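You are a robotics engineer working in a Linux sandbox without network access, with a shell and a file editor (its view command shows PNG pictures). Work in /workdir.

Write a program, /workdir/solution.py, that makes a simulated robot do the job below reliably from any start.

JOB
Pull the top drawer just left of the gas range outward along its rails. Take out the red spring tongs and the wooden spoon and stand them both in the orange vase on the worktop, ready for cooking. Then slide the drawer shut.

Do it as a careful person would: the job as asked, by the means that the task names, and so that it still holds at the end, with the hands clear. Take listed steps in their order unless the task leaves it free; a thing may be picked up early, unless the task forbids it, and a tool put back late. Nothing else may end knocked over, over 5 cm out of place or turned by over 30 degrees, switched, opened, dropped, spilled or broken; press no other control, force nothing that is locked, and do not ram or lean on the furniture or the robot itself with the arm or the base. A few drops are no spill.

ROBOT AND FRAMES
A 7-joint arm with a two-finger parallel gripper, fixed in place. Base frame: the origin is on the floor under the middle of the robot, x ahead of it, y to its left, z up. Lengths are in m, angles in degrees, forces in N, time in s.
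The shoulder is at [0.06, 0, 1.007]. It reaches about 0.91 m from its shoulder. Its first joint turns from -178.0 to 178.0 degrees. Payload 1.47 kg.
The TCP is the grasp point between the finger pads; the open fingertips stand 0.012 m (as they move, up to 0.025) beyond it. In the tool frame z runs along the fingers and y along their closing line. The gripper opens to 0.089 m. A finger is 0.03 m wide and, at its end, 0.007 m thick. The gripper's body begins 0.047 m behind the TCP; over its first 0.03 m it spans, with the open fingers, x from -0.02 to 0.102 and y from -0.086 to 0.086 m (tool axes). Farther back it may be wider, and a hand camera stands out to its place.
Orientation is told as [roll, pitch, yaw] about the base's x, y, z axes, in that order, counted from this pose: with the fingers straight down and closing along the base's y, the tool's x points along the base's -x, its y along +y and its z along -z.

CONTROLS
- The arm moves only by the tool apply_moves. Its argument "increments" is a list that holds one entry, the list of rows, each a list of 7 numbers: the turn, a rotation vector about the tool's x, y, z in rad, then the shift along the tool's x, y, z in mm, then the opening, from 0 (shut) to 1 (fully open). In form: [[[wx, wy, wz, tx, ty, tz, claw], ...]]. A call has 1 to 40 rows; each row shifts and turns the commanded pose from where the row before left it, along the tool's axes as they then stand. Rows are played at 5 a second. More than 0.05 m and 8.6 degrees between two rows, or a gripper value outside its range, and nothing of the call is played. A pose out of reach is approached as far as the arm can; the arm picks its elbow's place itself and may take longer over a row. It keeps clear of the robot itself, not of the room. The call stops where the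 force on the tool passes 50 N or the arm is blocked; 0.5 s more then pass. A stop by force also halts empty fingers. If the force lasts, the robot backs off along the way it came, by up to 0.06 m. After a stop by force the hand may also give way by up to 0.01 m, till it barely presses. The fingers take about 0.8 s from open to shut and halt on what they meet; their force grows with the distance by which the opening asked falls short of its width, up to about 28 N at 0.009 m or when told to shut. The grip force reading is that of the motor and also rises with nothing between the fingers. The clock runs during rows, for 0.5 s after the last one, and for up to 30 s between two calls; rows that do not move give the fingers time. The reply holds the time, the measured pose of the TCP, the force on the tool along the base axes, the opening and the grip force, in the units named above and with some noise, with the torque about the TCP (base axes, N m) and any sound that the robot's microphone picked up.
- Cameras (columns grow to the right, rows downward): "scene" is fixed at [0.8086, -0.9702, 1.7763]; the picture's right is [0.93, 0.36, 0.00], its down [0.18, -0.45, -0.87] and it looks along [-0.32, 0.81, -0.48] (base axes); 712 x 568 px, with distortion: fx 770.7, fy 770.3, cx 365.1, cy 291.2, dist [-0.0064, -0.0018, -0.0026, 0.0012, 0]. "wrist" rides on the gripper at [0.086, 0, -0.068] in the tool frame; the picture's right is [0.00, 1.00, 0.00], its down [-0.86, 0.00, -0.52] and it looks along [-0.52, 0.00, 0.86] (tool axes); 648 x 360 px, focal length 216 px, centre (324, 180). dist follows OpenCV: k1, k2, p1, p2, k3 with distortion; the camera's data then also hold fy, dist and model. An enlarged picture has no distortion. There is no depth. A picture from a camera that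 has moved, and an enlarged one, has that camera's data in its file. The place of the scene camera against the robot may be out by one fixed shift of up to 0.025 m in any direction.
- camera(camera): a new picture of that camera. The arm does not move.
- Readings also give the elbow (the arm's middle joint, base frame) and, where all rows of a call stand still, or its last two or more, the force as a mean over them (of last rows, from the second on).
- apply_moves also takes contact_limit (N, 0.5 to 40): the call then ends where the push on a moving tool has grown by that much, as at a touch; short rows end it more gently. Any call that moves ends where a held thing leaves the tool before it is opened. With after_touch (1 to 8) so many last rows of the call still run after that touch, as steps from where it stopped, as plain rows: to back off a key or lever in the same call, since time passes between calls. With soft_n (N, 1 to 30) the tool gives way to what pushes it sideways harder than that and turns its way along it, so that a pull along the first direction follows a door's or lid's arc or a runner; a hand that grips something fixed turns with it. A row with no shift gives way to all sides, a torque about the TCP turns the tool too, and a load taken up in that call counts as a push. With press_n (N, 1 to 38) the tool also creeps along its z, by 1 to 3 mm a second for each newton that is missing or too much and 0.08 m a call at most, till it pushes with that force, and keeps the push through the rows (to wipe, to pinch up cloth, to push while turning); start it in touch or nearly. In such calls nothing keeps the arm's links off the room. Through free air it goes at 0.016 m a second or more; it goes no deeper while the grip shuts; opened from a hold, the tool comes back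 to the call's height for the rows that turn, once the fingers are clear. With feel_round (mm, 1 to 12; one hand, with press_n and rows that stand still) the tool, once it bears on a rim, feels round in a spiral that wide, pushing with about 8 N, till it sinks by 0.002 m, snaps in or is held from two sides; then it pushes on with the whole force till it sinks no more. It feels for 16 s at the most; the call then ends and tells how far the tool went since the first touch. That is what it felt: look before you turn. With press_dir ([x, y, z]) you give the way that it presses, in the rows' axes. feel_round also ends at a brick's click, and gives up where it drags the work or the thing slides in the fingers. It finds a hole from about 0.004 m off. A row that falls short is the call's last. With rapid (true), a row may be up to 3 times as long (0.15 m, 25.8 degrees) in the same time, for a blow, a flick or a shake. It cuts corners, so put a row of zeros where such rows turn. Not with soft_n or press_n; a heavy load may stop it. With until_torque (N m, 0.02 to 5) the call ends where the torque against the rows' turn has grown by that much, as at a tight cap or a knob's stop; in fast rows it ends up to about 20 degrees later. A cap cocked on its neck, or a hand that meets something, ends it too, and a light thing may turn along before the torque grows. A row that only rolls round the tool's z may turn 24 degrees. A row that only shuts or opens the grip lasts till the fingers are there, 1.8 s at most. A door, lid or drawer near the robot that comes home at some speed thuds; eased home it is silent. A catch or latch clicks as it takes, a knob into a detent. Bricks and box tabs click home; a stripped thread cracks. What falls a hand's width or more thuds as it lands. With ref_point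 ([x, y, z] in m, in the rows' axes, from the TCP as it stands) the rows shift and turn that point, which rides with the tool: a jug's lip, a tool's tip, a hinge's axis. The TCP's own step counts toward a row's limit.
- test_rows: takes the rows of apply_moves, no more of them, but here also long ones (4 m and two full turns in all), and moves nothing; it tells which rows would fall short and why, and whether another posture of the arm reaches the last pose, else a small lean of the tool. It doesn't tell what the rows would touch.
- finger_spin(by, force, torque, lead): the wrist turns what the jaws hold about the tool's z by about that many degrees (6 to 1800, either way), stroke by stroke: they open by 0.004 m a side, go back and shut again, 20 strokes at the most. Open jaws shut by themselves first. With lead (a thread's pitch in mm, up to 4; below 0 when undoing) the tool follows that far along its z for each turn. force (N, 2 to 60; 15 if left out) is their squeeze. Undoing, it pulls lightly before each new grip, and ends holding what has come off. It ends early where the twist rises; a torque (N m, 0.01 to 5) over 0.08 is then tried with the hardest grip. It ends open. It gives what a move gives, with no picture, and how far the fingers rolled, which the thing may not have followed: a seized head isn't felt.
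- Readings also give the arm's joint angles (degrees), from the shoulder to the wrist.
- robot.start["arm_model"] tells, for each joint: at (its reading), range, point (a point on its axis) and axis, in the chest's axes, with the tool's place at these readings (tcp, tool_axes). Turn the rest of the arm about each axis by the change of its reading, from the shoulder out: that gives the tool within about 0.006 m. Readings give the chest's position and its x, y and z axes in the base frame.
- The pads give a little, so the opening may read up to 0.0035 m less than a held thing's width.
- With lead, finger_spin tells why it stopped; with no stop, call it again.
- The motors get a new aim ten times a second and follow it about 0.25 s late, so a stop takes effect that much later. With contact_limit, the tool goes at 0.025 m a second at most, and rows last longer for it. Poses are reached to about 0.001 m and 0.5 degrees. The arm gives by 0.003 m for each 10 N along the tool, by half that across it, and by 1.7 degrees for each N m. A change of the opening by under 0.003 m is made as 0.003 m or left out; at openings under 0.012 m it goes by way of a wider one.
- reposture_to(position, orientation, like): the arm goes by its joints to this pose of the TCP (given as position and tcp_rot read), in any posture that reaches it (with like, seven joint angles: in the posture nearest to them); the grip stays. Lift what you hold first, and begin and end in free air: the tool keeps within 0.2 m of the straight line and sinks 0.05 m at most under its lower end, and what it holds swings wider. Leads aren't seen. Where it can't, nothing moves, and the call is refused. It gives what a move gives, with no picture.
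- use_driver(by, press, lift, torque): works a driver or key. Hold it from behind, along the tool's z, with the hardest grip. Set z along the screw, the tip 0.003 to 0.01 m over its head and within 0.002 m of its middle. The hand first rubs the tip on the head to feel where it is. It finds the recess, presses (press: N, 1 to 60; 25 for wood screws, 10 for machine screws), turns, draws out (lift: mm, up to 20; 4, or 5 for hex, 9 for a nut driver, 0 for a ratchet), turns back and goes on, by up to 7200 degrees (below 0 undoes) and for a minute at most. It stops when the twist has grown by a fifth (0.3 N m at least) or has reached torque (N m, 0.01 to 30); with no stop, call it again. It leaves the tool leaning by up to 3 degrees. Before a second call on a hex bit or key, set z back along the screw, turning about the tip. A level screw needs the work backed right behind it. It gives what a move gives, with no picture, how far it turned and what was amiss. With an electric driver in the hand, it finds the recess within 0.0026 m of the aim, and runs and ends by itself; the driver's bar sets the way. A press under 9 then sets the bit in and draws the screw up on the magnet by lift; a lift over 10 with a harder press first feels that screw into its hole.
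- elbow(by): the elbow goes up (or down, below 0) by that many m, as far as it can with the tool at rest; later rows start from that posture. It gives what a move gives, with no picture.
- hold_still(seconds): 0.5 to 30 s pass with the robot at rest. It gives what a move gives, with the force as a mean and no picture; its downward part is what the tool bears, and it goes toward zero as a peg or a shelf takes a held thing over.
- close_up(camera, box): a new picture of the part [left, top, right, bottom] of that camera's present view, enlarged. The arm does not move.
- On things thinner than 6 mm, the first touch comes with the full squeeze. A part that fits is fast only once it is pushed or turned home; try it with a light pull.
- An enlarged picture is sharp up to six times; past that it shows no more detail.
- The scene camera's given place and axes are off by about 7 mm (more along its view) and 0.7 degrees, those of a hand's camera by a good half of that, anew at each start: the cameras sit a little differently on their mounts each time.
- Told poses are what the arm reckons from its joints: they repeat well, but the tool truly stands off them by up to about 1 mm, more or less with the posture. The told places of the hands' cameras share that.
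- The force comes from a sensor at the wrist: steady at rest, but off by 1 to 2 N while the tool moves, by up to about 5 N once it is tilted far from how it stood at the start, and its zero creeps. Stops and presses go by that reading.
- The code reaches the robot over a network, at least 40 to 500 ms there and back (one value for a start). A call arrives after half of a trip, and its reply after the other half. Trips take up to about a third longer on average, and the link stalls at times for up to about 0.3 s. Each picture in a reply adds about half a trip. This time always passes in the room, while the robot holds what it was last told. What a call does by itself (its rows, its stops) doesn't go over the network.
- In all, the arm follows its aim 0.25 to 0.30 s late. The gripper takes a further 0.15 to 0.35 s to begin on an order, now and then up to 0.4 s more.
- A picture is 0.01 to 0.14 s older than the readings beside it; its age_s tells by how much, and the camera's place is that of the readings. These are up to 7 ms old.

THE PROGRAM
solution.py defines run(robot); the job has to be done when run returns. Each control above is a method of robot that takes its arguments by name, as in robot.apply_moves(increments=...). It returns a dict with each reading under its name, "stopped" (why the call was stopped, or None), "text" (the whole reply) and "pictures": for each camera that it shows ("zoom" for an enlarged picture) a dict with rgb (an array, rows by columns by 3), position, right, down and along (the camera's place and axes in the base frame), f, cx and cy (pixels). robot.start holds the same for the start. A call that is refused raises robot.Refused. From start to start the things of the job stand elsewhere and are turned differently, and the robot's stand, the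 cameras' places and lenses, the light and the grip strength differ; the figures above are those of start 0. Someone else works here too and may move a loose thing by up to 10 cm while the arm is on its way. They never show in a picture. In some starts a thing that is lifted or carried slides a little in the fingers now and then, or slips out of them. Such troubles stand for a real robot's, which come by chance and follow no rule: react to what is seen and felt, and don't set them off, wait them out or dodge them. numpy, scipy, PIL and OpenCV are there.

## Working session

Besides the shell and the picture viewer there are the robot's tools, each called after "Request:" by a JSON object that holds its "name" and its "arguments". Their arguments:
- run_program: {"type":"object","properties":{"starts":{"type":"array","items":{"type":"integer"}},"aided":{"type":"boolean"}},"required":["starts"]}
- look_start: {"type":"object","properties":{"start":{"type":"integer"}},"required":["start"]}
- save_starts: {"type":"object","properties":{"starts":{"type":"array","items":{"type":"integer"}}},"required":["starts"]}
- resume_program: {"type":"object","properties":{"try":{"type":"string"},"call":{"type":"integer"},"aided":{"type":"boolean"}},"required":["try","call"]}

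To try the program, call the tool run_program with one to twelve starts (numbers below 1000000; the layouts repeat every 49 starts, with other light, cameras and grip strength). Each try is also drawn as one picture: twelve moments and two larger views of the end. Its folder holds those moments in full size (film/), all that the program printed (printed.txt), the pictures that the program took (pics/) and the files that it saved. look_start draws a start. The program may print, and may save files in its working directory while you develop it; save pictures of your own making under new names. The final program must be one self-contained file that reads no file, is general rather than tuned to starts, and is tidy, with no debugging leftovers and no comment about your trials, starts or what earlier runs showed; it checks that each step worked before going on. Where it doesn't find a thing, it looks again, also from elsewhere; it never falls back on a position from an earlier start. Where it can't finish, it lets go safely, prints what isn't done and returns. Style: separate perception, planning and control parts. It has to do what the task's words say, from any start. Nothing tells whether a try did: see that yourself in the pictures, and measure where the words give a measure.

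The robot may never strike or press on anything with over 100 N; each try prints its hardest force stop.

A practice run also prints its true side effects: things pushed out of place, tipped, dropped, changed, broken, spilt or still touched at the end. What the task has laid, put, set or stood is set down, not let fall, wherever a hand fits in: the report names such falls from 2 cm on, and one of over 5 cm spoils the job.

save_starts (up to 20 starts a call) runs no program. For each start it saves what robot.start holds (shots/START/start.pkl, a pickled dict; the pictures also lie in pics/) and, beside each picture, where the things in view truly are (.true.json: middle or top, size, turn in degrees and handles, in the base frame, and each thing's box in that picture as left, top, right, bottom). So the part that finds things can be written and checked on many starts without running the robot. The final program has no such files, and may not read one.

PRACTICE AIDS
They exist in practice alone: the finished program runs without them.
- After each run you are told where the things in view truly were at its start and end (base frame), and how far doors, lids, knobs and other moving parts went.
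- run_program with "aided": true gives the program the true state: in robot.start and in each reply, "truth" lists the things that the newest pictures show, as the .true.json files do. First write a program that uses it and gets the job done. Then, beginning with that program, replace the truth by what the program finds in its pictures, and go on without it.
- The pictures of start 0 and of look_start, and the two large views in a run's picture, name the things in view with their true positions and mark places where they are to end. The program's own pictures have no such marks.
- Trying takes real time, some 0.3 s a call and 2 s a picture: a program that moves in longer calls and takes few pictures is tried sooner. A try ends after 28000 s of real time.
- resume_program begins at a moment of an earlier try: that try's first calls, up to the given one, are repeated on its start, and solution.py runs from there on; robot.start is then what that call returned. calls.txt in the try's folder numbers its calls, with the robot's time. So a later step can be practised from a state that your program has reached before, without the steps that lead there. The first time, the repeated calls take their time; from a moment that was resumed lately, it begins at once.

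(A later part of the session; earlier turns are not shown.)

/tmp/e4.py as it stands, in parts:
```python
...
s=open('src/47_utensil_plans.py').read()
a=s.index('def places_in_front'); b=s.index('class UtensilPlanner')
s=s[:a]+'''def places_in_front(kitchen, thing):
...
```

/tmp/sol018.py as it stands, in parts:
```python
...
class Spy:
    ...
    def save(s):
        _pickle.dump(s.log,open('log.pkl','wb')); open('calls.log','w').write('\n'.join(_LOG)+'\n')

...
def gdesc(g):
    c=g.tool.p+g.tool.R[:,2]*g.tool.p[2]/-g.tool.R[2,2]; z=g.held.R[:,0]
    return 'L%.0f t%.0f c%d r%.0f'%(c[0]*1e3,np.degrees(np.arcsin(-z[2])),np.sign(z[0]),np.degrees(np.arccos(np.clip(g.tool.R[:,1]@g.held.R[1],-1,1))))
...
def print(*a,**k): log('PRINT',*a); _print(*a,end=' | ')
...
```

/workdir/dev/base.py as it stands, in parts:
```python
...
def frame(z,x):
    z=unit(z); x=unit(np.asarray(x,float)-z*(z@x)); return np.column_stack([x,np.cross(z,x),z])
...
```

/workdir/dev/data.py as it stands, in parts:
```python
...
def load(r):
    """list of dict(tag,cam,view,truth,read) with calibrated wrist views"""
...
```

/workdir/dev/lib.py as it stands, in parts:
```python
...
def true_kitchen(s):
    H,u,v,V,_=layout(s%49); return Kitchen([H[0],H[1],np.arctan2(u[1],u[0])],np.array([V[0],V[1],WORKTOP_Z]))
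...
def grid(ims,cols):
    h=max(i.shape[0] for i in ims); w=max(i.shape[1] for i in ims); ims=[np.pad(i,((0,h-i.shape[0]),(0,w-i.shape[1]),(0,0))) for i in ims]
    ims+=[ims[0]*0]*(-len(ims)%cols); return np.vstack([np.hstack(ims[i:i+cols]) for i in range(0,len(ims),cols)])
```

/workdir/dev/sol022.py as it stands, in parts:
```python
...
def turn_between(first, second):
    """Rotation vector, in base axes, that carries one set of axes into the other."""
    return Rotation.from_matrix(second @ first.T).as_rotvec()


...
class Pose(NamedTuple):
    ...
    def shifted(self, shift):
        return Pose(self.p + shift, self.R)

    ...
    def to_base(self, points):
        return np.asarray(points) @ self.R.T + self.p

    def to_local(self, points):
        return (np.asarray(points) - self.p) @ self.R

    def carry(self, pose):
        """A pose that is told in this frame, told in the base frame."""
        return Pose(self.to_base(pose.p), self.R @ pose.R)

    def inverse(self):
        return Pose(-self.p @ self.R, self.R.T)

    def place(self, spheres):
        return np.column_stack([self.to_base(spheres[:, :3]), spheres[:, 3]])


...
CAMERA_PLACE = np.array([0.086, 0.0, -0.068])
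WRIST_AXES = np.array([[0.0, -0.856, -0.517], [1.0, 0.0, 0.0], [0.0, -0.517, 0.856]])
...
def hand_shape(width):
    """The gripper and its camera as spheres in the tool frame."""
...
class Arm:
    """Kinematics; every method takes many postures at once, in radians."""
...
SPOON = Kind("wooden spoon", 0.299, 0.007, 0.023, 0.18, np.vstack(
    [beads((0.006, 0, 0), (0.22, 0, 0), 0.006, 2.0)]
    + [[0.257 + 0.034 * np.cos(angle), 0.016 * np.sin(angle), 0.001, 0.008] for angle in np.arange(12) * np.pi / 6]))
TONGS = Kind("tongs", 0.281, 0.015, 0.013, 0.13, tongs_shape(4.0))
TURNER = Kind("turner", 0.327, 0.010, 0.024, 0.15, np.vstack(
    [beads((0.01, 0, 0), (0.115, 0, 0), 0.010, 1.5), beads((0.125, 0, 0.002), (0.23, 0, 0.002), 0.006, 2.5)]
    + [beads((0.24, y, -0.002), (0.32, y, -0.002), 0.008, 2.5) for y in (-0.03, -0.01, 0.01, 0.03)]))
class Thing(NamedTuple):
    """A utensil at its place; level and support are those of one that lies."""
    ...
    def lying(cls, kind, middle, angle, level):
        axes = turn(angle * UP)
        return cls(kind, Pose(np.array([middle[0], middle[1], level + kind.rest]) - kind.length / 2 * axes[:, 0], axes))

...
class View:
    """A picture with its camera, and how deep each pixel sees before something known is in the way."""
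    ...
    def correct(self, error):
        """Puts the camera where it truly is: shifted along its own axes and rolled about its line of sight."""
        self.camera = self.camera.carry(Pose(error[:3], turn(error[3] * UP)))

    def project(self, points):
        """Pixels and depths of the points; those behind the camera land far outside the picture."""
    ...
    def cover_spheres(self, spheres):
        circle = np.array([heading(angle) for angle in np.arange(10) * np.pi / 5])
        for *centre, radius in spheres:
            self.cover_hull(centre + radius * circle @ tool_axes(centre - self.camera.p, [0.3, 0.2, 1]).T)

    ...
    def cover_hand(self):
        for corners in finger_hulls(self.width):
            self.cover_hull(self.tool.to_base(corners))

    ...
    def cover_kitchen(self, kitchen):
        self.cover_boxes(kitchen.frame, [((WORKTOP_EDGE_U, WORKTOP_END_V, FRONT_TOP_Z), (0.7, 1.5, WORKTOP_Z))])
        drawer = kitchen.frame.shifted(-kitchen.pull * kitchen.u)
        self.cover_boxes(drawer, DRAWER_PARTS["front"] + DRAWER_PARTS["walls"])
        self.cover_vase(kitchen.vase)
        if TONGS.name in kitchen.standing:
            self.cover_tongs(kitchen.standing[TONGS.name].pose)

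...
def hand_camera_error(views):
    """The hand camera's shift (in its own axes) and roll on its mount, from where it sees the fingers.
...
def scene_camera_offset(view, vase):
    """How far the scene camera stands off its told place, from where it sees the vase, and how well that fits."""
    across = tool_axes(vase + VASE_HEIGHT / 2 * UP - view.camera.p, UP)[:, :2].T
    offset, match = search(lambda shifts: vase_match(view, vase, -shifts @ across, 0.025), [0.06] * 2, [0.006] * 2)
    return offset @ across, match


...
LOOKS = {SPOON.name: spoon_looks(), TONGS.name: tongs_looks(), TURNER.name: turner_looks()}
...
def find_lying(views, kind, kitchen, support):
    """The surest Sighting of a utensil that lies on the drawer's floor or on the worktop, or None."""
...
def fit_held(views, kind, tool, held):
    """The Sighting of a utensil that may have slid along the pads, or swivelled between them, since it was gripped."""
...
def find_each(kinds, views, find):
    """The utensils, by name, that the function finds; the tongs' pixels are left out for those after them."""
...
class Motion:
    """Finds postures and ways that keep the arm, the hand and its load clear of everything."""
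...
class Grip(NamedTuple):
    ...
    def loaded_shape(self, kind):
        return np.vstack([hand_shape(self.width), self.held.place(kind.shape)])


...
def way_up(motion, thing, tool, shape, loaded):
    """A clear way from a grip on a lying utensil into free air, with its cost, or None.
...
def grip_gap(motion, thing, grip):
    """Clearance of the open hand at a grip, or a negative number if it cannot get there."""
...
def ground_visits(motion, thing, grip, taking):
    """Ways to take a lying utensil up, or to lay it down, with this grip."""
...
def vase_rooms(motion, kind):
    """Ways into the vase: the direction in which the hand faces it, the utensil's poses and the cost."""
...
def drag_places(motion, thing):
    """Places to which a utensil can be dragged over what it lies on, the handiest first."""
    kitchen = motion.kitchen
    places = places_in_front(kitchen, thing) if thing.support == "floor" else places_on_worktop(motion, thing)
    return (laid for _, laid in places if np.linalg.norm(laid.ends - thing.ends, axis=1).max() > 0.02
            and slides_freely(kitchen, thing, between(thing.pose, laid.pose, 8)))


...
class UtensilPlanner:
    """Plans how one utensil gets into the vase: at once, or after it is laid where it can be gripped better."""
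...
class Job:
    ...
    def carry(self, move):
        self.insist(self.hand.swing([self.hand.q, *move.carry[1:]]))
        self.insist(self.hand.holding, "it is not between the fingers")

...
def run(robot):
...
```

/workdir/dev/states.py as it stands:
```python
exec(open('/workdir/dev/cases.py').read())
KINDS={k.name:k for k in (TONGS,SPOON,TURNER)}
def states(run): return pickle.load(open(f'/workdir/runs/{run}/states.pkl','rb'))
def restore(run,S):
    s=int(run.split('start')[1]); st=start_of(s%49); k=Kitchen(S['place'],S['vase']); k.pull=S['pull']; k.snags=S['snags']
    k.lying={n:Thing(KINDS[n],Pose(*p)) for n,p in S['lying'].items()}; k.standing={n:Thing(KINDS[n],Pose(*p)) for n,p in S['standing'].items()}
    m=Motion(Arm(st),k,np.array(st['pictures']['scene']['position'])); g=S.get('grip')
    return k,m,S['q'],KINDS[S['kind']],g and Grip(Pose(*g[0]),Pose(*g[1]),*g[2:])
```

```bash
cd /workdir && sed -n 1,135p src/30_view.py; cat runs/022_start532746/pics/007_wrist.json; echo; cat dev/lib.py | head -70; ls runs/022_start532746/pics/*.png | xargs -n1 basename | tr '\n' ' '
```

```text
# ======================================================================
# Perception: pictures
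# ======================================================================

def search(score, spans, steps, rounds=4):
    """The numbers within plus or minus the spans that score best, found on ever finer grids, and their score."""
    steps = np.array(steps, float)
    reach = np.round(np.array(spans) / steps)
    best = np.zeros(len(steps))
    for _ in range(rounds):
        axes = [np.arange(-count, count + 1) * step for count, step in zip(reach, steps)]
        trials = best + np.stack(np.meshgrid(*axes), -1).reshape(-1, len(steps))
        scores = np.concatenate([score(part) for part in np.array_split(trials, len(trials) // 500 + 1)])
        best, steps, reach = trials[np.argmax(scores)], steps / 2.5, np.minimum(reach, 2)
    return best, scores.max()


def ramp(values, low, high):
    return np.clip((values - low) / (high - low), 0, 1)


def box_corners(low, high):
    return np.array(list(product(*zip(low, high))), float)


class View:
    """A picture with its camera, and how deep each pixel sees before something known is in the way."""

    def __init__(self, picture, tool=None, width=None):
        self.rgb = np.asarray(picture["rgb"])
        axes = np.column_stack([picture["right"], picture["down"], picture["along"]])
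        self.camera = Pose(np.array(picture["position"], float), Rotation.from_matrix(axes).as_matrix())
        self.focal = np.array([picture["f"], picture.get("fy", picture["f"])], float)
        self.centre = np.array([picture["cx"], picture["cy"]], float) - 0.5
        self.dist = np.array(picture.get("dist", np.zeros(5)), float)
        self.size = np.array(self.rgb.shape[1::-1])
        self.tool, self.width = tool, width
        self.doubt = 0.004 if tool is None else 0.0008
        self.depth = np.full(self.rgb.shape[:2], np.inf, np.float32)

    def correct(self, error):
        """Puts the camera where it truly is: shifted along its own axes and rolled about its line of sight."""
        self.camera = self.camera.carry(Pose(error[:3], turn(error[3] * UP)))

    def project(self, points):
        """Pixels and depths of the points; those behind the camera land far outside the picture."""
        local = self.camera.to_local(points)
        flat = local[..., :2] / np.maximum(local[..., 2:], 1e-4)
        if self.dist.any():
            k1, k2, p1, p2, k3 = self.dist
            x, y = np.moveaxis(np.clip(flat, -2, 2), -1, 0)
            square = x * x + y * y
            scale = 1 + square * (k1 + square * (k2 + square * k3))
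            flat = np.stack([x * scale + 2 * p1 * x * y + p2 * (square + 2 * x * x),
                             y * scale + 2 * p2 * x * y + p1 * (square + 2 * y * y)], -1)
        return np.where(local[..., 2:] > 1e-3, flat * self.focal + self.centre, -1e4), local[..., 2]

    def rays(self, pixels):
        """The way that each pixel's ray goes for one unit of depth."""
        flat = (np.asarray(pixels, float) - self.centre) / self.focal
        return np.concatenate([flat, np.ones_like(flat[..., :1])], -1) @ self.camera.R.T

    def sample(self, image, points):
        """The image's values at the points, and which points the picture shows."""
        pixels, depths = self.project(points)
        inside = ((pixels >= 0) & (pixels <= self.size - 1)).all(-1)
        x, y = np.moveaxis(np.clip(pixels, 0, self.size - 1), -1, 0)
        values = ndimage.map_coordinates(image, [y, x], order=1, mode="nearest")
        return values, inside & (depths < self.depth[(y + 0.5).astype(int), (x + 0.5).astype(int)])

    def cover_hull(self, corners, depth=None):
        """Notes what a small convex body hides."""
        pixels, depths = self.project(corners)
        if (depths > 0.004).sum() > 2:
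            patch = np.zeros(self.depth.shape, np.uint8)
            cv2.fillConvexPoly(patch, cv2.convexHull(np.round(pixels[depths > 0.004]).astype(np.int32)), 1)
            np.minimum(self.depth, depths.min() if depth is None else depth, out=self.depth, where=patch > 0)

    def cover_spheres(self, spheres):
        circle = np.array([heading(angle) for angle in np.arange(10) * np.pi / 5])
        for *centre, radius in spheres:
            self.cover_hull(centre + radius * circle @ tool_axes(centre - self.camera.p, [0.3, 0.2, 1]).T)

    def cover_boxes(self, frame, boxes):
        """Notes what boxes hide, which are told in the frame's axes."""
        rays = self.rays(np.stack(np.meshgrid(*map(np.arange, self.size)), -1)) @ frame.R + 1e-9
        for box in boxes:
            low, high = (np.array(box) - frame.to_local(self.camera.p))[:, None, None] / rays
            enters, leaves = np.minimum(low, high).max(-1), np.maximum(low, high).min(-1)
            np.minimum(self.depth, enters, out=self.depth, where=(enters < leaves) & (enters > 0))

    def cover_hand(self):
        for corners in finger_hulls(self.width):
            self.cover_hull(self.tool.to_base(corners))

    def cover_tongs(self, pose):
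        """Leaves out the pixels of the tongs, whose arms could be taken for the spoon's handle."""
        for side in (-1, 1):
            corners = box_corners((0, -0.005, -0.012), (TONGS.length, 0.005, 0.012))
            corners[:, 1] += side * tongs_spread(corners[:, 0])
            self.cover_hull(pose.to_base(corners), 0.0)

    def cover_vase(self, vase):
        """Leaves out the vase's pixels, against which nothing red or wooden can be told."""
        circle = np.array([heading(angle) for angle in np.arange(16) * np.pi / 8])
        rings = [vase + (radius + 0.004) * circle + height * UP for height, radius in VASE_PROFILE]
        for lower, upper in zip(rings, rings[1:]):
            self.cover_hull(np.vstack([lower, upper]), 0.0)

    def cover_kitchen(self, kitchen):
        self.cover_boxes(kitchen.frame, [((WORKTOP_EDGE_U, WORKTOP_END_V, FRONT_TOP_Z), (0.7, 1.5, WORKTOP_Z))])
        drawer = kitchen.frame.shifted(-kitchen.pull * kitchen.u)
        self.cover_boxes(drawer, DRAWER_PARTS["front"] + DRAWER_PARTS["walls"])
        self.cover_vase(kitchen.vase)
        if TONGS.name in kitchen.standing:
            self.cover_tongs(kitchen.standing[TONGS.name].pose)

    @cached_property
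    def grey(self):
        return cv2.GaussianBlur(self.rgb.mean(2).astype(np.float32), (0, 0), 0.7)

    @cached_property
    def logs(self):
        """The logarithms of red, green and blue, whose differences do not change with the light's strength."""
        return np.log(cv2.GaussianBlur(self.rgb.astype(np.float32), (0, 0), 0.6) + 5).transpose(2, 0, 1)

    @cached_property
    def warmth(self):
        """How much redder than green each pixel is, beyond what the picture's white surfaces are."""
        red, green, blue = self.logs
        return red - green - np.median((red - green)[blue >= np.percentile(blue, 85)])

    @cached_property
    def white(self):
        """From 0 to 1, how like the picture's white surfaces each pixel is; wood counts as dark."""
{"position": [0.4632, 0.4829, 1.24], "right": [0.6812, -0.6435, 0.3491], "down": [-0.4926, -0.7557, -0.4316], "along": [0.5416, 0.122, -0.8318], "f": 216.0, "cx": 324.0, "cy": 180.0, "age_s": 0.045}
import sys,glob,pickle,os,json
sys.path.insert(0,'/workdir')
_src=''.join(open(f).read() for f in sorted(glob.glob('/workdir/src/*.py')))
exec(compile(_src,'/tmp/all.py','exec'))
open('/tmp/all.py','w').write(_src)
from layouts import layout, start as start_of
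def true_kitchen(s):
    H,u,v,V,_=layout(s%49); return Kitchen([H[0],H[1],np.arctan2(u[1],u[0])],np.array([V[0],V[1],WORKTOP_Z]))
def pics(run):
    L=pickle.load(open(f'/workdir/runs/{run}/log.pkl','rb')); T={}; out=[]; last={}
    for n,(c,kw,rep) in enumerate(L):
        for t in rep.get('truth',[]) or []: T[t['name']]=t
        last={**last,**rep}
        for name,p in (rep.get('pictures') or {}).items():
            out.append((n,name,p,last,dict(T)))
    return out
def save(name,im): cv2.imwrite(name,np.ascontiguousarray(im[...,::-1]) if im.ndim==3 else im)
def tagged(run):
    """pictures of a run with the TAG that preceded them: (tag,cam,picture,readings,truth,n)"""
    tags=[l.split()[1] for l in open(f'/workdir/runs/{run}/calls.log') if l.startswith('TAG')]
    P=[p for p in pics(run) if p[0]>0]
    return tags,P
def tool_of(st):
    R=Rotation.from_euler('xyz',st['tcp_rot'],degrees=True).as_matrix()@FINGERS_DOWN; return Pose(np.array(st['position']),R)
def gam(im,g=.6): return (255*(np.asarray(im)/255)**g).astype(np.uint8)
def grid(ims,cols):
    h=max(i.shape[0] for i in ims); w=max(i.shape[1] for i in ims); ims=[np.pad(i,((0,h-i.shape[0]),(0,w-i.shape[1]),(0,0))) for i in ims]
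    ims+=[ims[0]*0]*(-len(ims)%cols); return np.vstack([np.hstack(ims[i:i+cols]) for i in range(0,len(ims),cols)])
000_scene.png 000_wrist.png 001_scene.png 002_wrist.png 007_wrist.png 010_wrist.png 012_wrist.png 015_wrist.png 017_wrist.png 018_scene.png 030_zoom.png 035_wrist.png 043_wrist.png 046_wrist.png 056_zoom.png 059_wrist.png 060_zoom.png 064_wrist.png 072_wrist.png 074_wrist.png 083_zoom.png 086_wrist.png 087_zoom.png 091_wrist.png 092_zoom.png 096_wrist.png 103_wrist.png 105_wrist.png 113_zoom.png 117_wrist.png 120_wrist.png 123_wrist.png 140_zoom.png 146_wrist.png 150_wrist.png 152_wrist.png 160_zoom.png 162_zoom.png 163_wrist.png 166_zoom.png 168_zoom.png 169_wrist.png 172_zoom.png 173_wrist.png 180_zoom.png 181_wrist.png 182_zoom.png 186_wrist.png 187_zoom.png 191_wrist.png 192_zoom.png 196_wrist.png 
```

```bash
cd /workdir && cat > dev/clean.py <<'E'
# views from the saved pictures of a clean (unlogged) run
exec(open('/workdir/dev/states.py').read())
from PIL import Image
def picture(run,name):
    d=json.load(open(f'/workdir/runs/{run}/pics/{name}.json')); d['rgb']=np.array(Image.open(f'/workdir/runs/{run}/pics/{name}.png').convert('RGB')); return d
def names(run,kind): return sorted(f[:-4] for f in os.listdir(f'/workdir/runs/{run}/pics') if f.endswith(kind+'.png'))
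def tool_from(p):
    cam=View(p).camera; return cam.carry(Pose(CAMERA_PLACE,Rotation.from_matrix(WRIST_AXES).as_matrix()).inverse())
class Clean:
    def __init__(s,run):
        s.run=run; s.start=int(run.split('start')[1]); s.k=true_kitchen(s.start); good=[]; s.err=np.zeros(4)
        for n in names(run,'wrist')[1:8]:
            p=picture(run,n); v=View(p,tool_from(p),.0888)
            if hand_camera_error([v])[1]>=20:
                good.append(v); s.err,c=hand_camera_error(good)
                if c>=45: break
        s.off=scene_camera_offset(View(picture(run,names(run,'scene')[-1])),s.k.vase)[0]
        st=start_of(s.start%49); s.m=Motion(Arm(st),s.k,np.array(st['pictures']['scene']['position'])); s.q=np.radians(st['joint angles'])
    def wrist(s,n,w=.0888):
        p=picture(s.run,'%03d_wrist'%n); v=View(p,tool_from(p),w); v.correct(s.err); v.cover_hand(); return v
    def zoom(s,n,tool=None,w=.004):
        v=View(picture(s.run,'%03d_zoom'%n)); v.camera=v.camera.shifted(s.off)
        if tool: v.cover_spheres(tool.place(hand_shape(w)))
        return v
def draw(v,things,scale=1):
    im=cv2.resize(gam(v.rgb,.75),None,fx=scale,fy=scale)
    for t in things:
        for x,y in v.project(t.pose.to_base(LOOKS[t.kind.name].ribs[:,:3]))[0]: cv2.circle(im,(int((x+.5)*scale),int((y+.5)*scale)),1,(0,255,0),-1)
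    return im
E
cat > /tmp/a.py <<'E'
exec(open('/workdir/dev/clean.py').read())
C=Clean('022_start532746'); k=C.k; k.pull=.2507; ims=[]
for n in (35,46,59,64,74,86,91,186,191):
    v=C.wrist(n); v.cover_kitchen(k)
    f=find_each((TONGS,SPOON,TURNER),[v],lambda vs,kind: find_lying(vs,kind,k,'floor'))
    print(n,{a[:3]:k.frame.to_local(t.ends)[:,:2].round(3).tolist() for a,t in f.items()}); ims.append(draw(v,f.values()))
    if n in(35,64,86,186): pickle.dump({a:tuple(t.pose) for a,t in f.items()},open('/tmp/l%d.pkl'%n,'wb'))
save('/tmp/v/a.png',grid(ims,3))
E
OMP_NUM_THREADS=1 python3 /tmp/a.py
```

```text
35 {'ton': [[0.178, -0.074], [-0.103, -0.071]], 'woo': [[-0.132, -0.02], [0.167, -0.022]], 'tur': [[-0.151, 0.068], [0.176, 0.069]]}
46 {'ton': [[0.175, -0.074], [-0.106, -0.071]]}
59 {'ton': [[0.101, -0.097], [-0.18, -0.093]], 'woo': [[-0.131, -0.019], [0.168, -0.021]], 'tur': [[-0.153, 0.069], [0.174, 0.073]]}
64 {'ton': [[0.101, -0.097], [-0.18, -0.093]], 'woo': [[-0.138, -0.02], [0.161, -0.02]], 'tur': [[-0.153, 0.069], [0.174, 0.072]]}
74 {'ton': [[0.102, -0.099], [-0.179, -0.096]], 'woo': [[-0.124, -0.023], [0.175, -0.02]], 'tur': [[-0.16, 0.065], [0.167, 0.079]]}
86 {'ton': [[0.1, -0.095], [-0.181, -0.1]], 'woo': [[-0.14, -0.022], [0.159, -0.021]], 'tur': [[-0.153, 0.067], [0.174, 0.072]]}
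91 {'ton': [[0.1, -0.095], [-0.181, -0.101]], 'woo': [[-0.141, -0.023], [0.158, -0.021]], 'tur': [[-0.153, 0.066], [0.174, 0.072]]}
186 {'ton': [[0.1, -0.095], [-0.181, -0.101]], 'tur': [[-0.155, 0.067], [0.172, 0.073]]}
191 {'ton': [[0.1, -0.096], [-0.181, -0.101]], 'tur': [[-0.151, 0.066], [0.176, 0.071]]}
```

View /tmp/v/a.png

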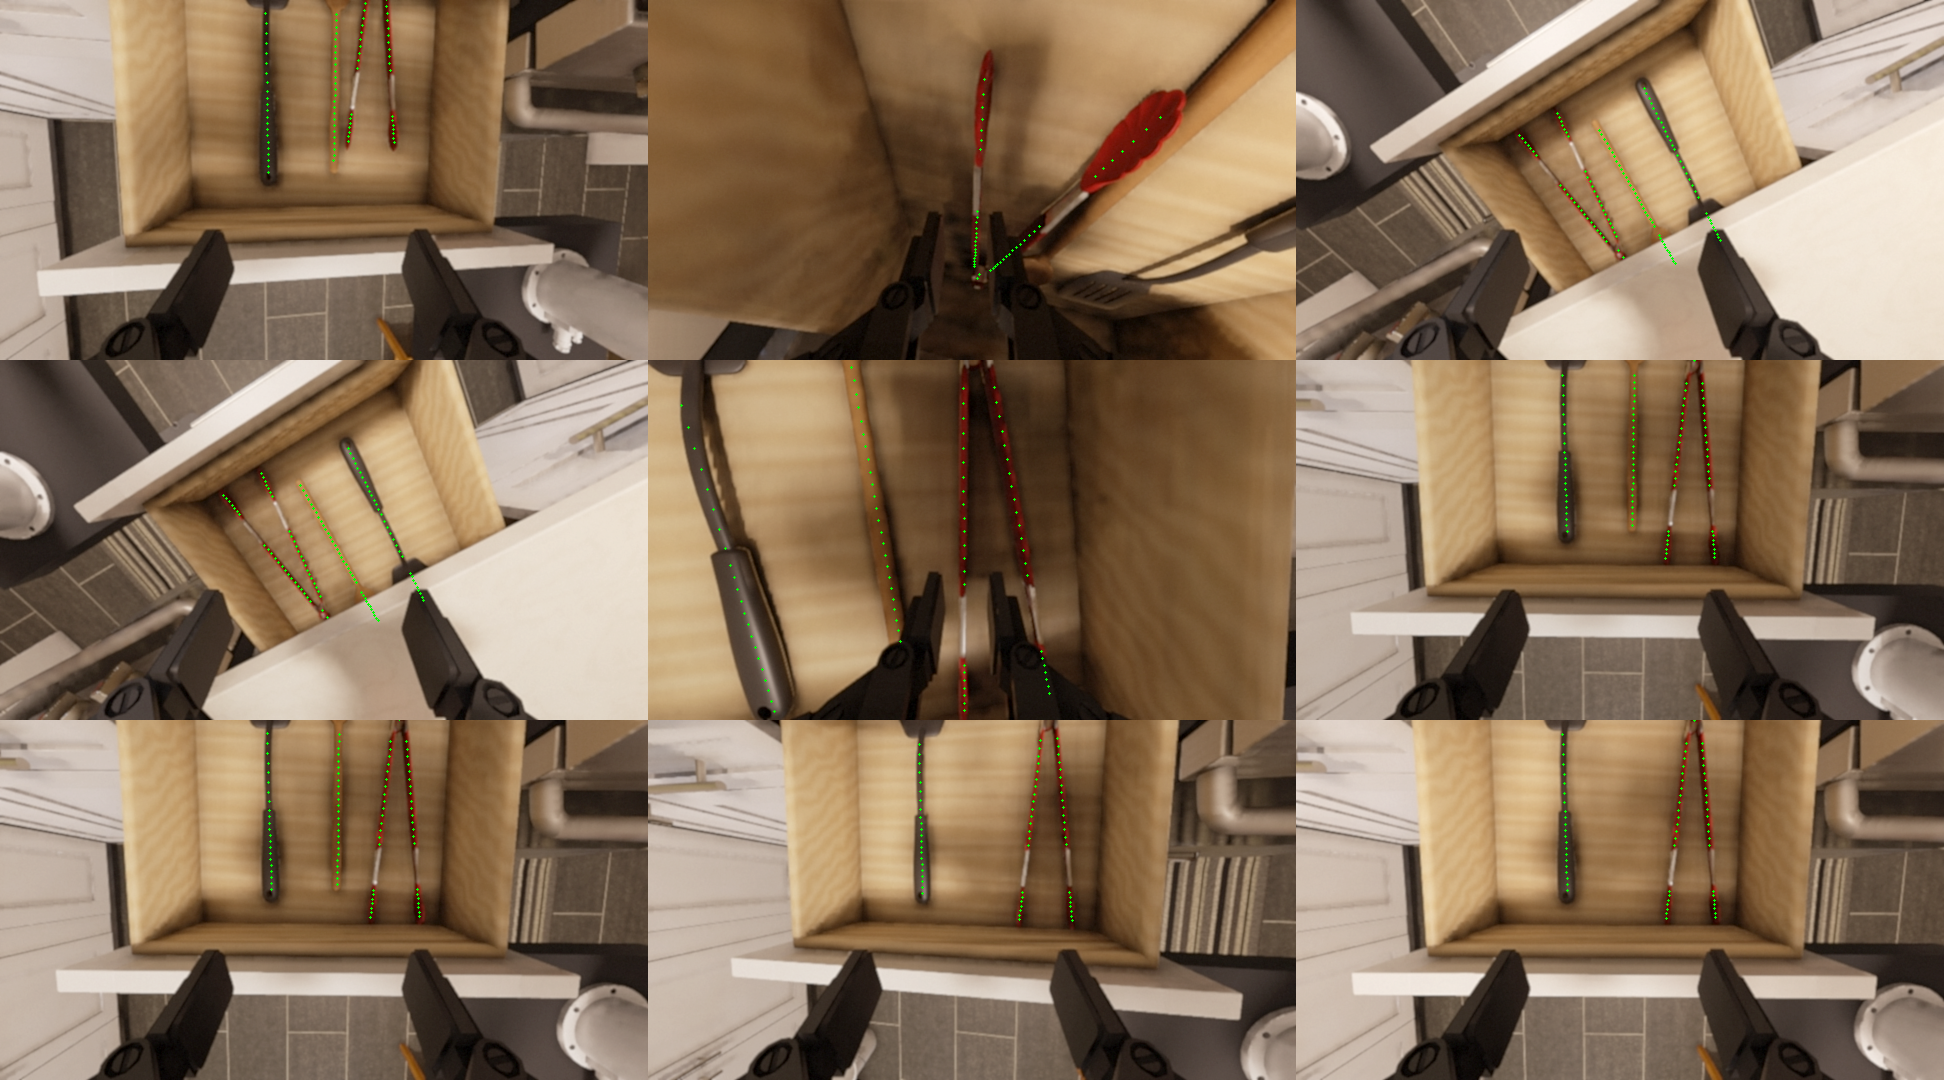

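```bash
cd /workdir && cat > /tmp/b.py <<'E'
exec(open('/workdir/dev/clean.py').read())
C=Clean('022_start532746'); k,m=C.k,C.m; k.pull=.2507
L=pickle.load(open('/tmp/l86.pkl','rb')); k.lying={n:Thing(KINDS[n],Pose(*p)) for n,p in L.items()}
th=k.lying['tongs']; P=UtensilPlanner(m,TONGS); P.rooms=vase_rooms(m,TONGS)
for name,G in (('stand',P.standing_grips),('move',P.moving_grips)):
    ok=[(g,grip_gap(m,th,g)) for g in G]; ok=[(g,x) for g,x in ok if x>.003]; n=0; cnt=[len(ok),0,0,0]
    for g,x in ok:
        tool=th.pose.carry(g.tool); e=way_up(m,th,tool,hand_shape(g.opening),False); l=e and way_up(m,th,tool,g.loaded_shape(TONGS),True)
        v=l and ground_visits(m,th,g,True); cnt[1]+=bool(e); cnt[2]+=bool(l); cnt[3]+=bool(v)
        if n<10 or l: print(name,gdesc(g),'gap %.3f'%x,bool(e),bool(l),bool(v)); n+=1
    print(name,cnt)
print(len(list(drag_places(m,th))))
E
OMP_NUM_THREADS=1 python3 /tmp/b.py; sed -n '/def visits/,$p' src/40_motion.py
```

```text
stand L195 y-25 t-0 c-1 r0 gap 0.024 True False False
stand L205 y-26 t-0 c-1 r0 gap 0.019 True False False
stand L195 y-25 t-10 c-1 r0 gap 0.025 False False False
stand L195 y-25 t10 c-1 r0 gap 0.011 True False False
stand L205 y-26 t-10 c-1 r0 gap 0.024 True False False
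stand L195 y-25 t-20 c-1 r0 gap 0.009 True False False
stand L195 y-25 t-20 c1 r0 gap 0.009 True False False
stand L205 y-26 t-20 c-1 r0 gap 0.019 False False False
stand L205 y-26 t-20 c1 r0 gap 0.017 True False False
stand L195 y-25 t-0 c-1 r12 gap 0.018 True False False
stand [61, 44, 0, 0]
move L155 y-21 t-0 c-1 r0 gap 0.012 False False False
move L155 y-21 t-0 c1 r0 gap 0.005 False False False
move L175 y-23 t-0 c-1 r0 gap 0.023 True False False
move L155 y-21 t10 c-1 r0 gap 0.006 False False False
move L155 y-21 t10 c1 r0 gap 0.005 True False False
move L195 y-25 t-0 c-1 r0 gap 0.024 True False False
move L175 y-23 t-10 c-1 r0 gap 0.015 False False False
move L175 y-23 t-10 c1 r0 gap 0.010 False False False
move L175 y-23 t10 c-1 r0 gap 0.007 False False False
move L195 y-25 t-10 c-1 r0 gap 0.025 False False False
move [165, 96, 0, 0]
0
    def visits(self, ways_in, ways_out, shape_in, shape_out, costs, count):
        """The cheapest ways for the arm to come in along a path and leave along its partner."""
        index, postures, gaps = self.options(ways_in, shape_in, count=count)
        good = gaps.min(1, initial=1) > ARM_CLEARANCE
        if not good.any():
            return []
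        index, postures, gaps = index[good], postures[good], gaps[good]
        p, R = stacked(ways_out)
        leaving, leaving_gaps = self.follow(postures[:, -1], p[index], R[index], shape_out)
        postures = np.concatenate([postures, leaving], 1)
        total = np.asarray(costs)[index] + self.strain(postures, np.concatenate([gaps, leaving_gaps], 1))
        return [Visit(postures[k], ways_in[index[k]], ways_out[index[k]], total[k])
                for k in np.argsort(total) if leaving_gaps[k].min() > ARM_CLEARANCE]

    def free(self, q, shape, clearance):
        """Whether each posture is clear enough to pass through."""
        p, R = self.arm.tool_at(q)
        return (self.hand_gaps(p, R, shape) > clearance) & (self.arm_gaps(q, shape) > ARM_CLEARANCE)

    def route(self, start, goal, shape, clearance=0.02):
        """Corner postures of a clear way through the joints, or None."""
        ends = np.array([start, goal])
        end_gaps = self.hand_gaps(*self.arm.tool_at(ends), shape)
        end_arm_gaps = self.arm_gaps(ends, shape)

        def clear(first, second):
            q = np.linspace(first, second, int(np.abs(second - first).max() / 0.04) + 2)
            slack = 0.04 * np.abs(q[:, None] - ends).max(2) - 0.002
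            hand_needs = np.minimum(clearance, (end_gaps + slack).min(1))
            arm_needs = np.minimum(ARM_CLEARANCE + 0.008, (end_arm_gaps + slack).min(1))
            for part in (slice(2, None, 5), slice(None)):
                if len(q[part]) and not (
                        (self.hand_gaps(*self.arm.tool_at(q[part]), shape) > hand_needs[part]).all()
                        and (self.arm_gaps(q[part], shape) > arm_needs[part]).all()):
                    return False
            return True

        if clear(start, goal):
            return [start, goal]
        corners = self._grow_trees(start, goal, shape, clearance, clear)
        if corners is None:
            return None
        for _ in range(25):
            i, j = sorted(self.random.choice(len(corners) - 1, 2, replace=len(corners) < 3))
            first = corners[i] + self.random.random() * (corners[i + 1] - corners[i])
            second = corners[j] + self.random.random() * (corners[j + 1] - corners[j])
            if i < j and clear(first, second):
                corners = corners[:i + 1] + [first, second] + corners[j + 1:]
        way = [0]
        while way[-1] < len(corners) - 1:
            way.append(next(j for j in range(len(corners) - 1, way[-1], -1)
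                            if j == way[-1] + 1 or clear(corners[way[-1]], corners[j])))
        return [corners[i] for i in way]

    def _grow_trees(self, start, goal, shape, clearance, clear):
        """Joins two postures by growing a tree of clear moves from each."""
        low, high = (self.arm.limits + [JOINT_MARGIN, -JOINT_MARGIN]).T
        shares = self.random.random((900, 1))
        spread = np.linspace(0.25, 1.2, 900)[:, None]
        samples = np.clip(start + shares * (goal - start) + spread * self.random.normal(size=(900, 7)), low, high)
        samples = samples[self.free(samples, shape, clearance) & (self.arm.tool_at(samples)[0][:, 2] > 0.8)]
        trees = [[[start]], [[goal]]]
        for number, sample in enumerate(samples[:250]):
            side = number % 2
            branch = min(trees[side], key=lambda way: np.linalg.norm(way[-1] - sample))
            reach = sample - branch[-1]
            node = branch[-1] + reach * min(1, 0.8 / np.abs(reach).max())
            if not clear(branch[-1], node):
                continue
            trees[side].append(branch + [node])
            other = min(trees[1 - side], key=lambda way: np.linalg.norm(way[-1] - node))
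            if clear(node, other[-1]):
                way = branch + [node] + other[::-1]
                return way[::-1] if side else way
        return None
```

```bash
cd /workdir && cat > /tmp/c.py <<'E'
exec(open('/workdir/dev/clean.py').read())
C=Clean('022_start764289'); k,m=C.k,C.m; k.pull=.3878; print(C.err,C.off)
v=C.wrist(37); v.cover_kitchen(k); f=find_each((TONGS,SPOON,TURNER),[v],lambda vs,kind: find_lying(vs,kind,k,'floor')); th=f['tongs']
t=C.wrist(44,.024).tool; loc=th.pose.inverse().carry(t)
G=UtensilPlanner(m,TONGS).standing_grips
g=min(G,key=lambda g: np.linalg.norm(turn_between(g.tool.R,loc.R))+10*np.linalg.norm((g.tool.p-loc.p)[:2])); print(gdesc(g), loc.p.round(3), g.tool.p.round(3))
pickle.dump((tuple(g.tool),tuple(g.held),*g[2:]),open('/tmp/g.pkl','wb'))
ims=[]
for a,b in ((56,57),(68,69),(75,76),(79,80)):
    w=C.wrist(b,.004); z=C.zoom(a,w.tool)
    for x in (w,z): x.cover_kitchen(k)
    s=fit_held([z,w],TONGS,w.tool,g.held); held=w.tool.inverse().carry(s.pose)
    pin=held.to_base([.2,g.tool.p[1],0]); 
    print(a,s.sure,'%.0f/%.0f'%(s.clear,s.shown),'arm point',(1e3*pin).round(),'nominal',(1e3*g.held.to_base([.2,g.tool.p[1],0])).round(),'turn',np.degrees(turn_between(g.held.R,held.R)).round(),'foot-vase',(1e3*(s.pose.p-k.vase)).round())
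    ims+=[cv2.resize(draw(z,[Thing(TONGS,s.pose)]),(480,400)),draw(w,[Thing(TONGS,s.pose)])]
save('/tmp/v/a.png',grid(ims,4)[:, :])
E
OMP_NUM_THREADS=1 python3 /tmp/c.py
```

```text
[-0.00362  -0.00388   0.002     0.000384] [-0.01933985 -0.00692128 -0.01262527]
L205 y-26 t-0 c-1 r0 [ 0.205 -0.026  0.046] [ 0.205 -0.026  0.011]
56 True 59/100 arm point [-27.   3.  11.] nominal [ 5. -1. 11.] turn [-2. -5. -2.] foot-vase [ 18.  -8. 228.]
68 True 57/104 arm point [28. -2. 15.] nominal [ 5. -1. 11.] turn [-4. -0.  1.] foot-vase [ 18.   5. 135.]
75 True 49/94 arm point [-30.   3.  12.] nominal [ 5. -1. 11.] turn [ 1. -1. -1.] foot-vase [  2.  -5. 244.]
79 True 41/91 arm point [-26.   3.  14.] nominal [ 5. -1. 11.] turn [ 3. -1. -1.] foot-vase [-87.  20. 243.]
```

View /tmp/v/a.png

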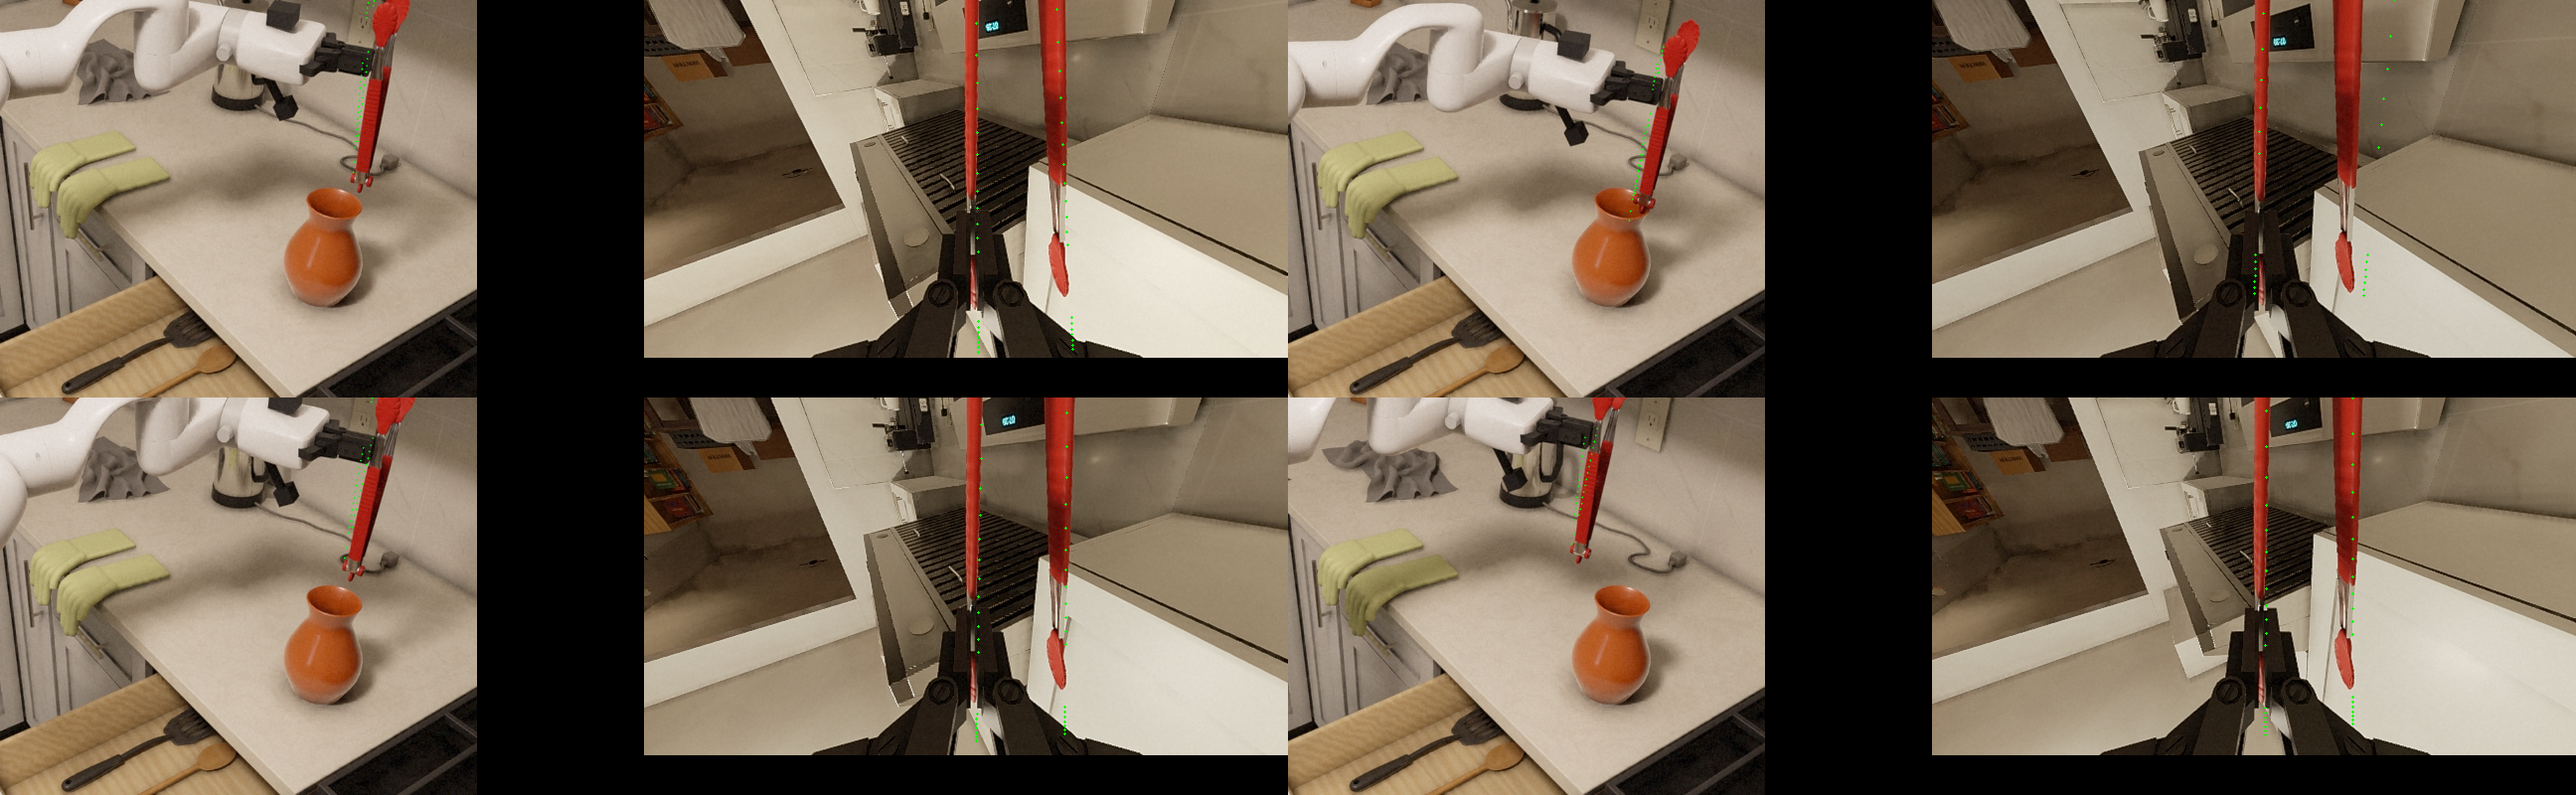

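```bash
cd /workdir && ls dev; grep -l "fit_held" dev/*.py /tmp/*.py 2>/dev/null; cat dev/p9.py
```

```text
base.py
cases.py
clean.py
data.py
drops.py
hovers.py
hovlib.py
kin0.py
lib.py
lint.py
mkresume.py
mont.py
near.py
p1.py
p2.py
p3.py
p4.py
p5.py
p6.py
p7.py
p8.py
p9.py
plan_all.py
pulls.py
replay.py
sol019.py
sol020.py
sol022.py
spy.py
stands.py
states.py
stdlib.py
sub.py
survey.json
survey.py
tri.py
dev/sol019.py
dev/sol020.py
dev/sol022.py
/tmp/all.py
/tmp/c.py
/tmp/sol014.py
/tmp/sol015.py
/tmp/sol017.py
/tmp/sol018.py
/tmp/sol019.py
/tmp/t10.py
/tmp/t12.py
/tmp/t18.py
/tmp/t19.py
/tmp/t21.py
/tmp/t_held.py
/tmp/t_held2.py

# ---- dev tracing only (truth is read for the log, never used by the program)
def true_thing(T,kind):
    t=T.get(kind.name)
    if not t: return None
    a=np.radians(t['yaw']); c=np.array(t['centre'])
    if kind is TONGS:
        h=np.array(t['handles'][0]); s=np.sign((h-c)@heading(a+np.pi/2))
        c=c+s*.0125*heading(a+np.pi/2)-.009*heading(a)
    return Thing.lying(kind,c,a,WORKTOP_Z if c[2]>.9 else TRAY_FLOOR_Z)
def gdesc(g):
    c=g.tool.p+g.tool.R[:,2]*g.tool.p[2]/-g.tool.R[2,2]; z=g.held.R[:,0]
    return 'L%.0f t%.0f c%d r%.0f'%(c[0]*1e3,np.degrees(np.arcsin(-z[2])),np.sign(z[0]),np.degrees(np.arccos(np.clip(g.tool.R[:,1]@g.held.R[1],-1,1))))
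def mm(x): return np.round(np.array(x)*1000).astype(int).tolist()
_print=print
def print(*a,**k): log('PRINT',*a); _print(*a,end=' | ')
def _wrap(cls,name,after=None,before=None):
    f=getattr(cls,name)
    def g(s,*a,**k):
        log('>',name,*([before(s,*a)] if before else []))
        try: r=f(s,*a,**k)
        except (Mishap,Trouble) as e: log('<',name,'RAISES',e); raise
        if after:
            try: log('<',name,after(s,r,*a))
            except Exception as e: log('<',name,'logerr',repr(e))
        return r
    setattr(cls,name,g)
def _T(s): return s.hand.robot.truth
def _a_survey(s,r):
    k=s.kitchen; d=_T(s)['pan cabinet right drawer']; u=-unit(d['axis'])
    return 'kitchen err',mm(k.frame.to_local(d['handles'][0])[:2]),round(np.degrees(np.cross(u,k.u)[2]),2),'vase',mm((k.vase-_T(s)['vase']['centre'])[:2]),'cal',s.cameras.calibrated,'cam',mm(s.cameras.wrist_error),'scene',mm(s.cameras.scene_offset)
def _a_look(s,r,support,wanted):
    k=s.kitchen; out=[support,'pull %.3f true %.3f'%(k.pull,_T(s)['pan cabinet right drawer']['now'])]
    for n,th in k.lying.items():
        t=true_thing(_T(s),th.kind); e=t.pose.to_local(th.ends)-[[0,0,0],[th.kind.length,0,0]]
        out.append('%s %s tilt%s at %s'%(n[:3],mm([e[0,0],e[0,1],e[1,1]]),_T(s)[n]['tilt'],np.round(k.frame.to_local(t.ends)[:,:2].ravel(),2).tolist()))
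    return 'FOUND' if r else 'NONE',out
def _b_carry(s,thing,move):
    d=('stand' if not move.laid else 'lay' if move.carry else 'drag')+' '+gdesc(move.grip); _print(thing.kind.name[0].upper()+':'+d.split(' c')[0],end=' '); return thing.kind.name,d,'cost %.1f %.1f'%(move.pick.cost,move.put.cost)
def _a_held(s,r,kind,grip,scene):
    tool=s.hand.pose; p=tool.carry(r.held); t=_T(s)[kind.name]
    return 'UNSURE' if r is grip else '','foot moved',mm(r.held.p-grip.held.p),'foot-vase',mm(p.p-s.kitchen.vase),'true handle in model',mm(p.to_local(t['handles'][0])),'true foot z',t['foot_top_z'][0]
def _a_check(s,r,*a):
    k=s.kitchen; return [(n[:3],'foot',mm(th.pose.p-k.vase),'handle',mm(th.pose.to_local(_T(s)[n]['handles'][0])),_T(s)[n]['foot_top_z']) for n,th in k.standing.items()]
_wrap(Job,'survey',_a_survey); _wrap(Job,'look_over',_a_look); _wrap(Job,'carry_out',None,_b_carry); _wrap(Job,'held_now',_a_held); _wrap(Job,'check_vase',_a_check)
_wrap(Job,'aim',lambda s,r,*a:mm(r)); _wrap(Job,'track_vase',lambda s,r,*a:(r and round(r,3),mm((s.kitchen.vase-_T(s)['vase']['centre'])[:2])))
_wrap(Job,'slide_once',lambda s,r,p:'goal %.3f pull %.3f'%(p.goal,s.kitchen.pull)); _wrap(Job,'try_to_stand',lambda s,r,*a:(r[1],r[1] or _print('(retry)',end=' '))[0])
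for _n in ('lift','lay','drag','set_aside','withdraw','press_home','lower','find_drawer'): _wrap(Job,_n)
_STATES=[]
def _state(what,k,q,**more):
    pl=lambda D:{n:(t.pose.p,t.pose.R) for n,t in D.items()}
    _STATES.append(dict(what=what,place=k.place,vase=k.vase,pull=k.pull,lying=pl(k.lying),standing=pl(k.standing),snags=k.snags,q=q,line=len(_LOG),**more))
_nm=UtensilPlanner.next_move
def _nm2(s,now,thing):
    _state('move',s.motion.kitchen,now,kind=thing.kind.name); r=_nm(s,now,thing); _STATES[-1]['ok']=bool(r); return r
UtensilPlanner.next_move=_nm2
_sh=stand_held
def stand_held(m,now,kind,grip):
    _state('held',m.kitchen,now,kind=kind.name,grip=(tuple(grip.tool),tuple(grip.held),*grip[2:])); r=_sh(m,now,kind,grip); _STATES[-1]['ok']=bool(r); return r
_run=run
def run(robot):
    robot=Spy(robot)
    try: _run(robot)
    except Exception:
        import traceback; log(traceback.format_exc()); _print(traceback.format_exc()[-700:])
    finally: robot.save(); _pickle.dump(_STATES,open('states.pkl','wb'))
```

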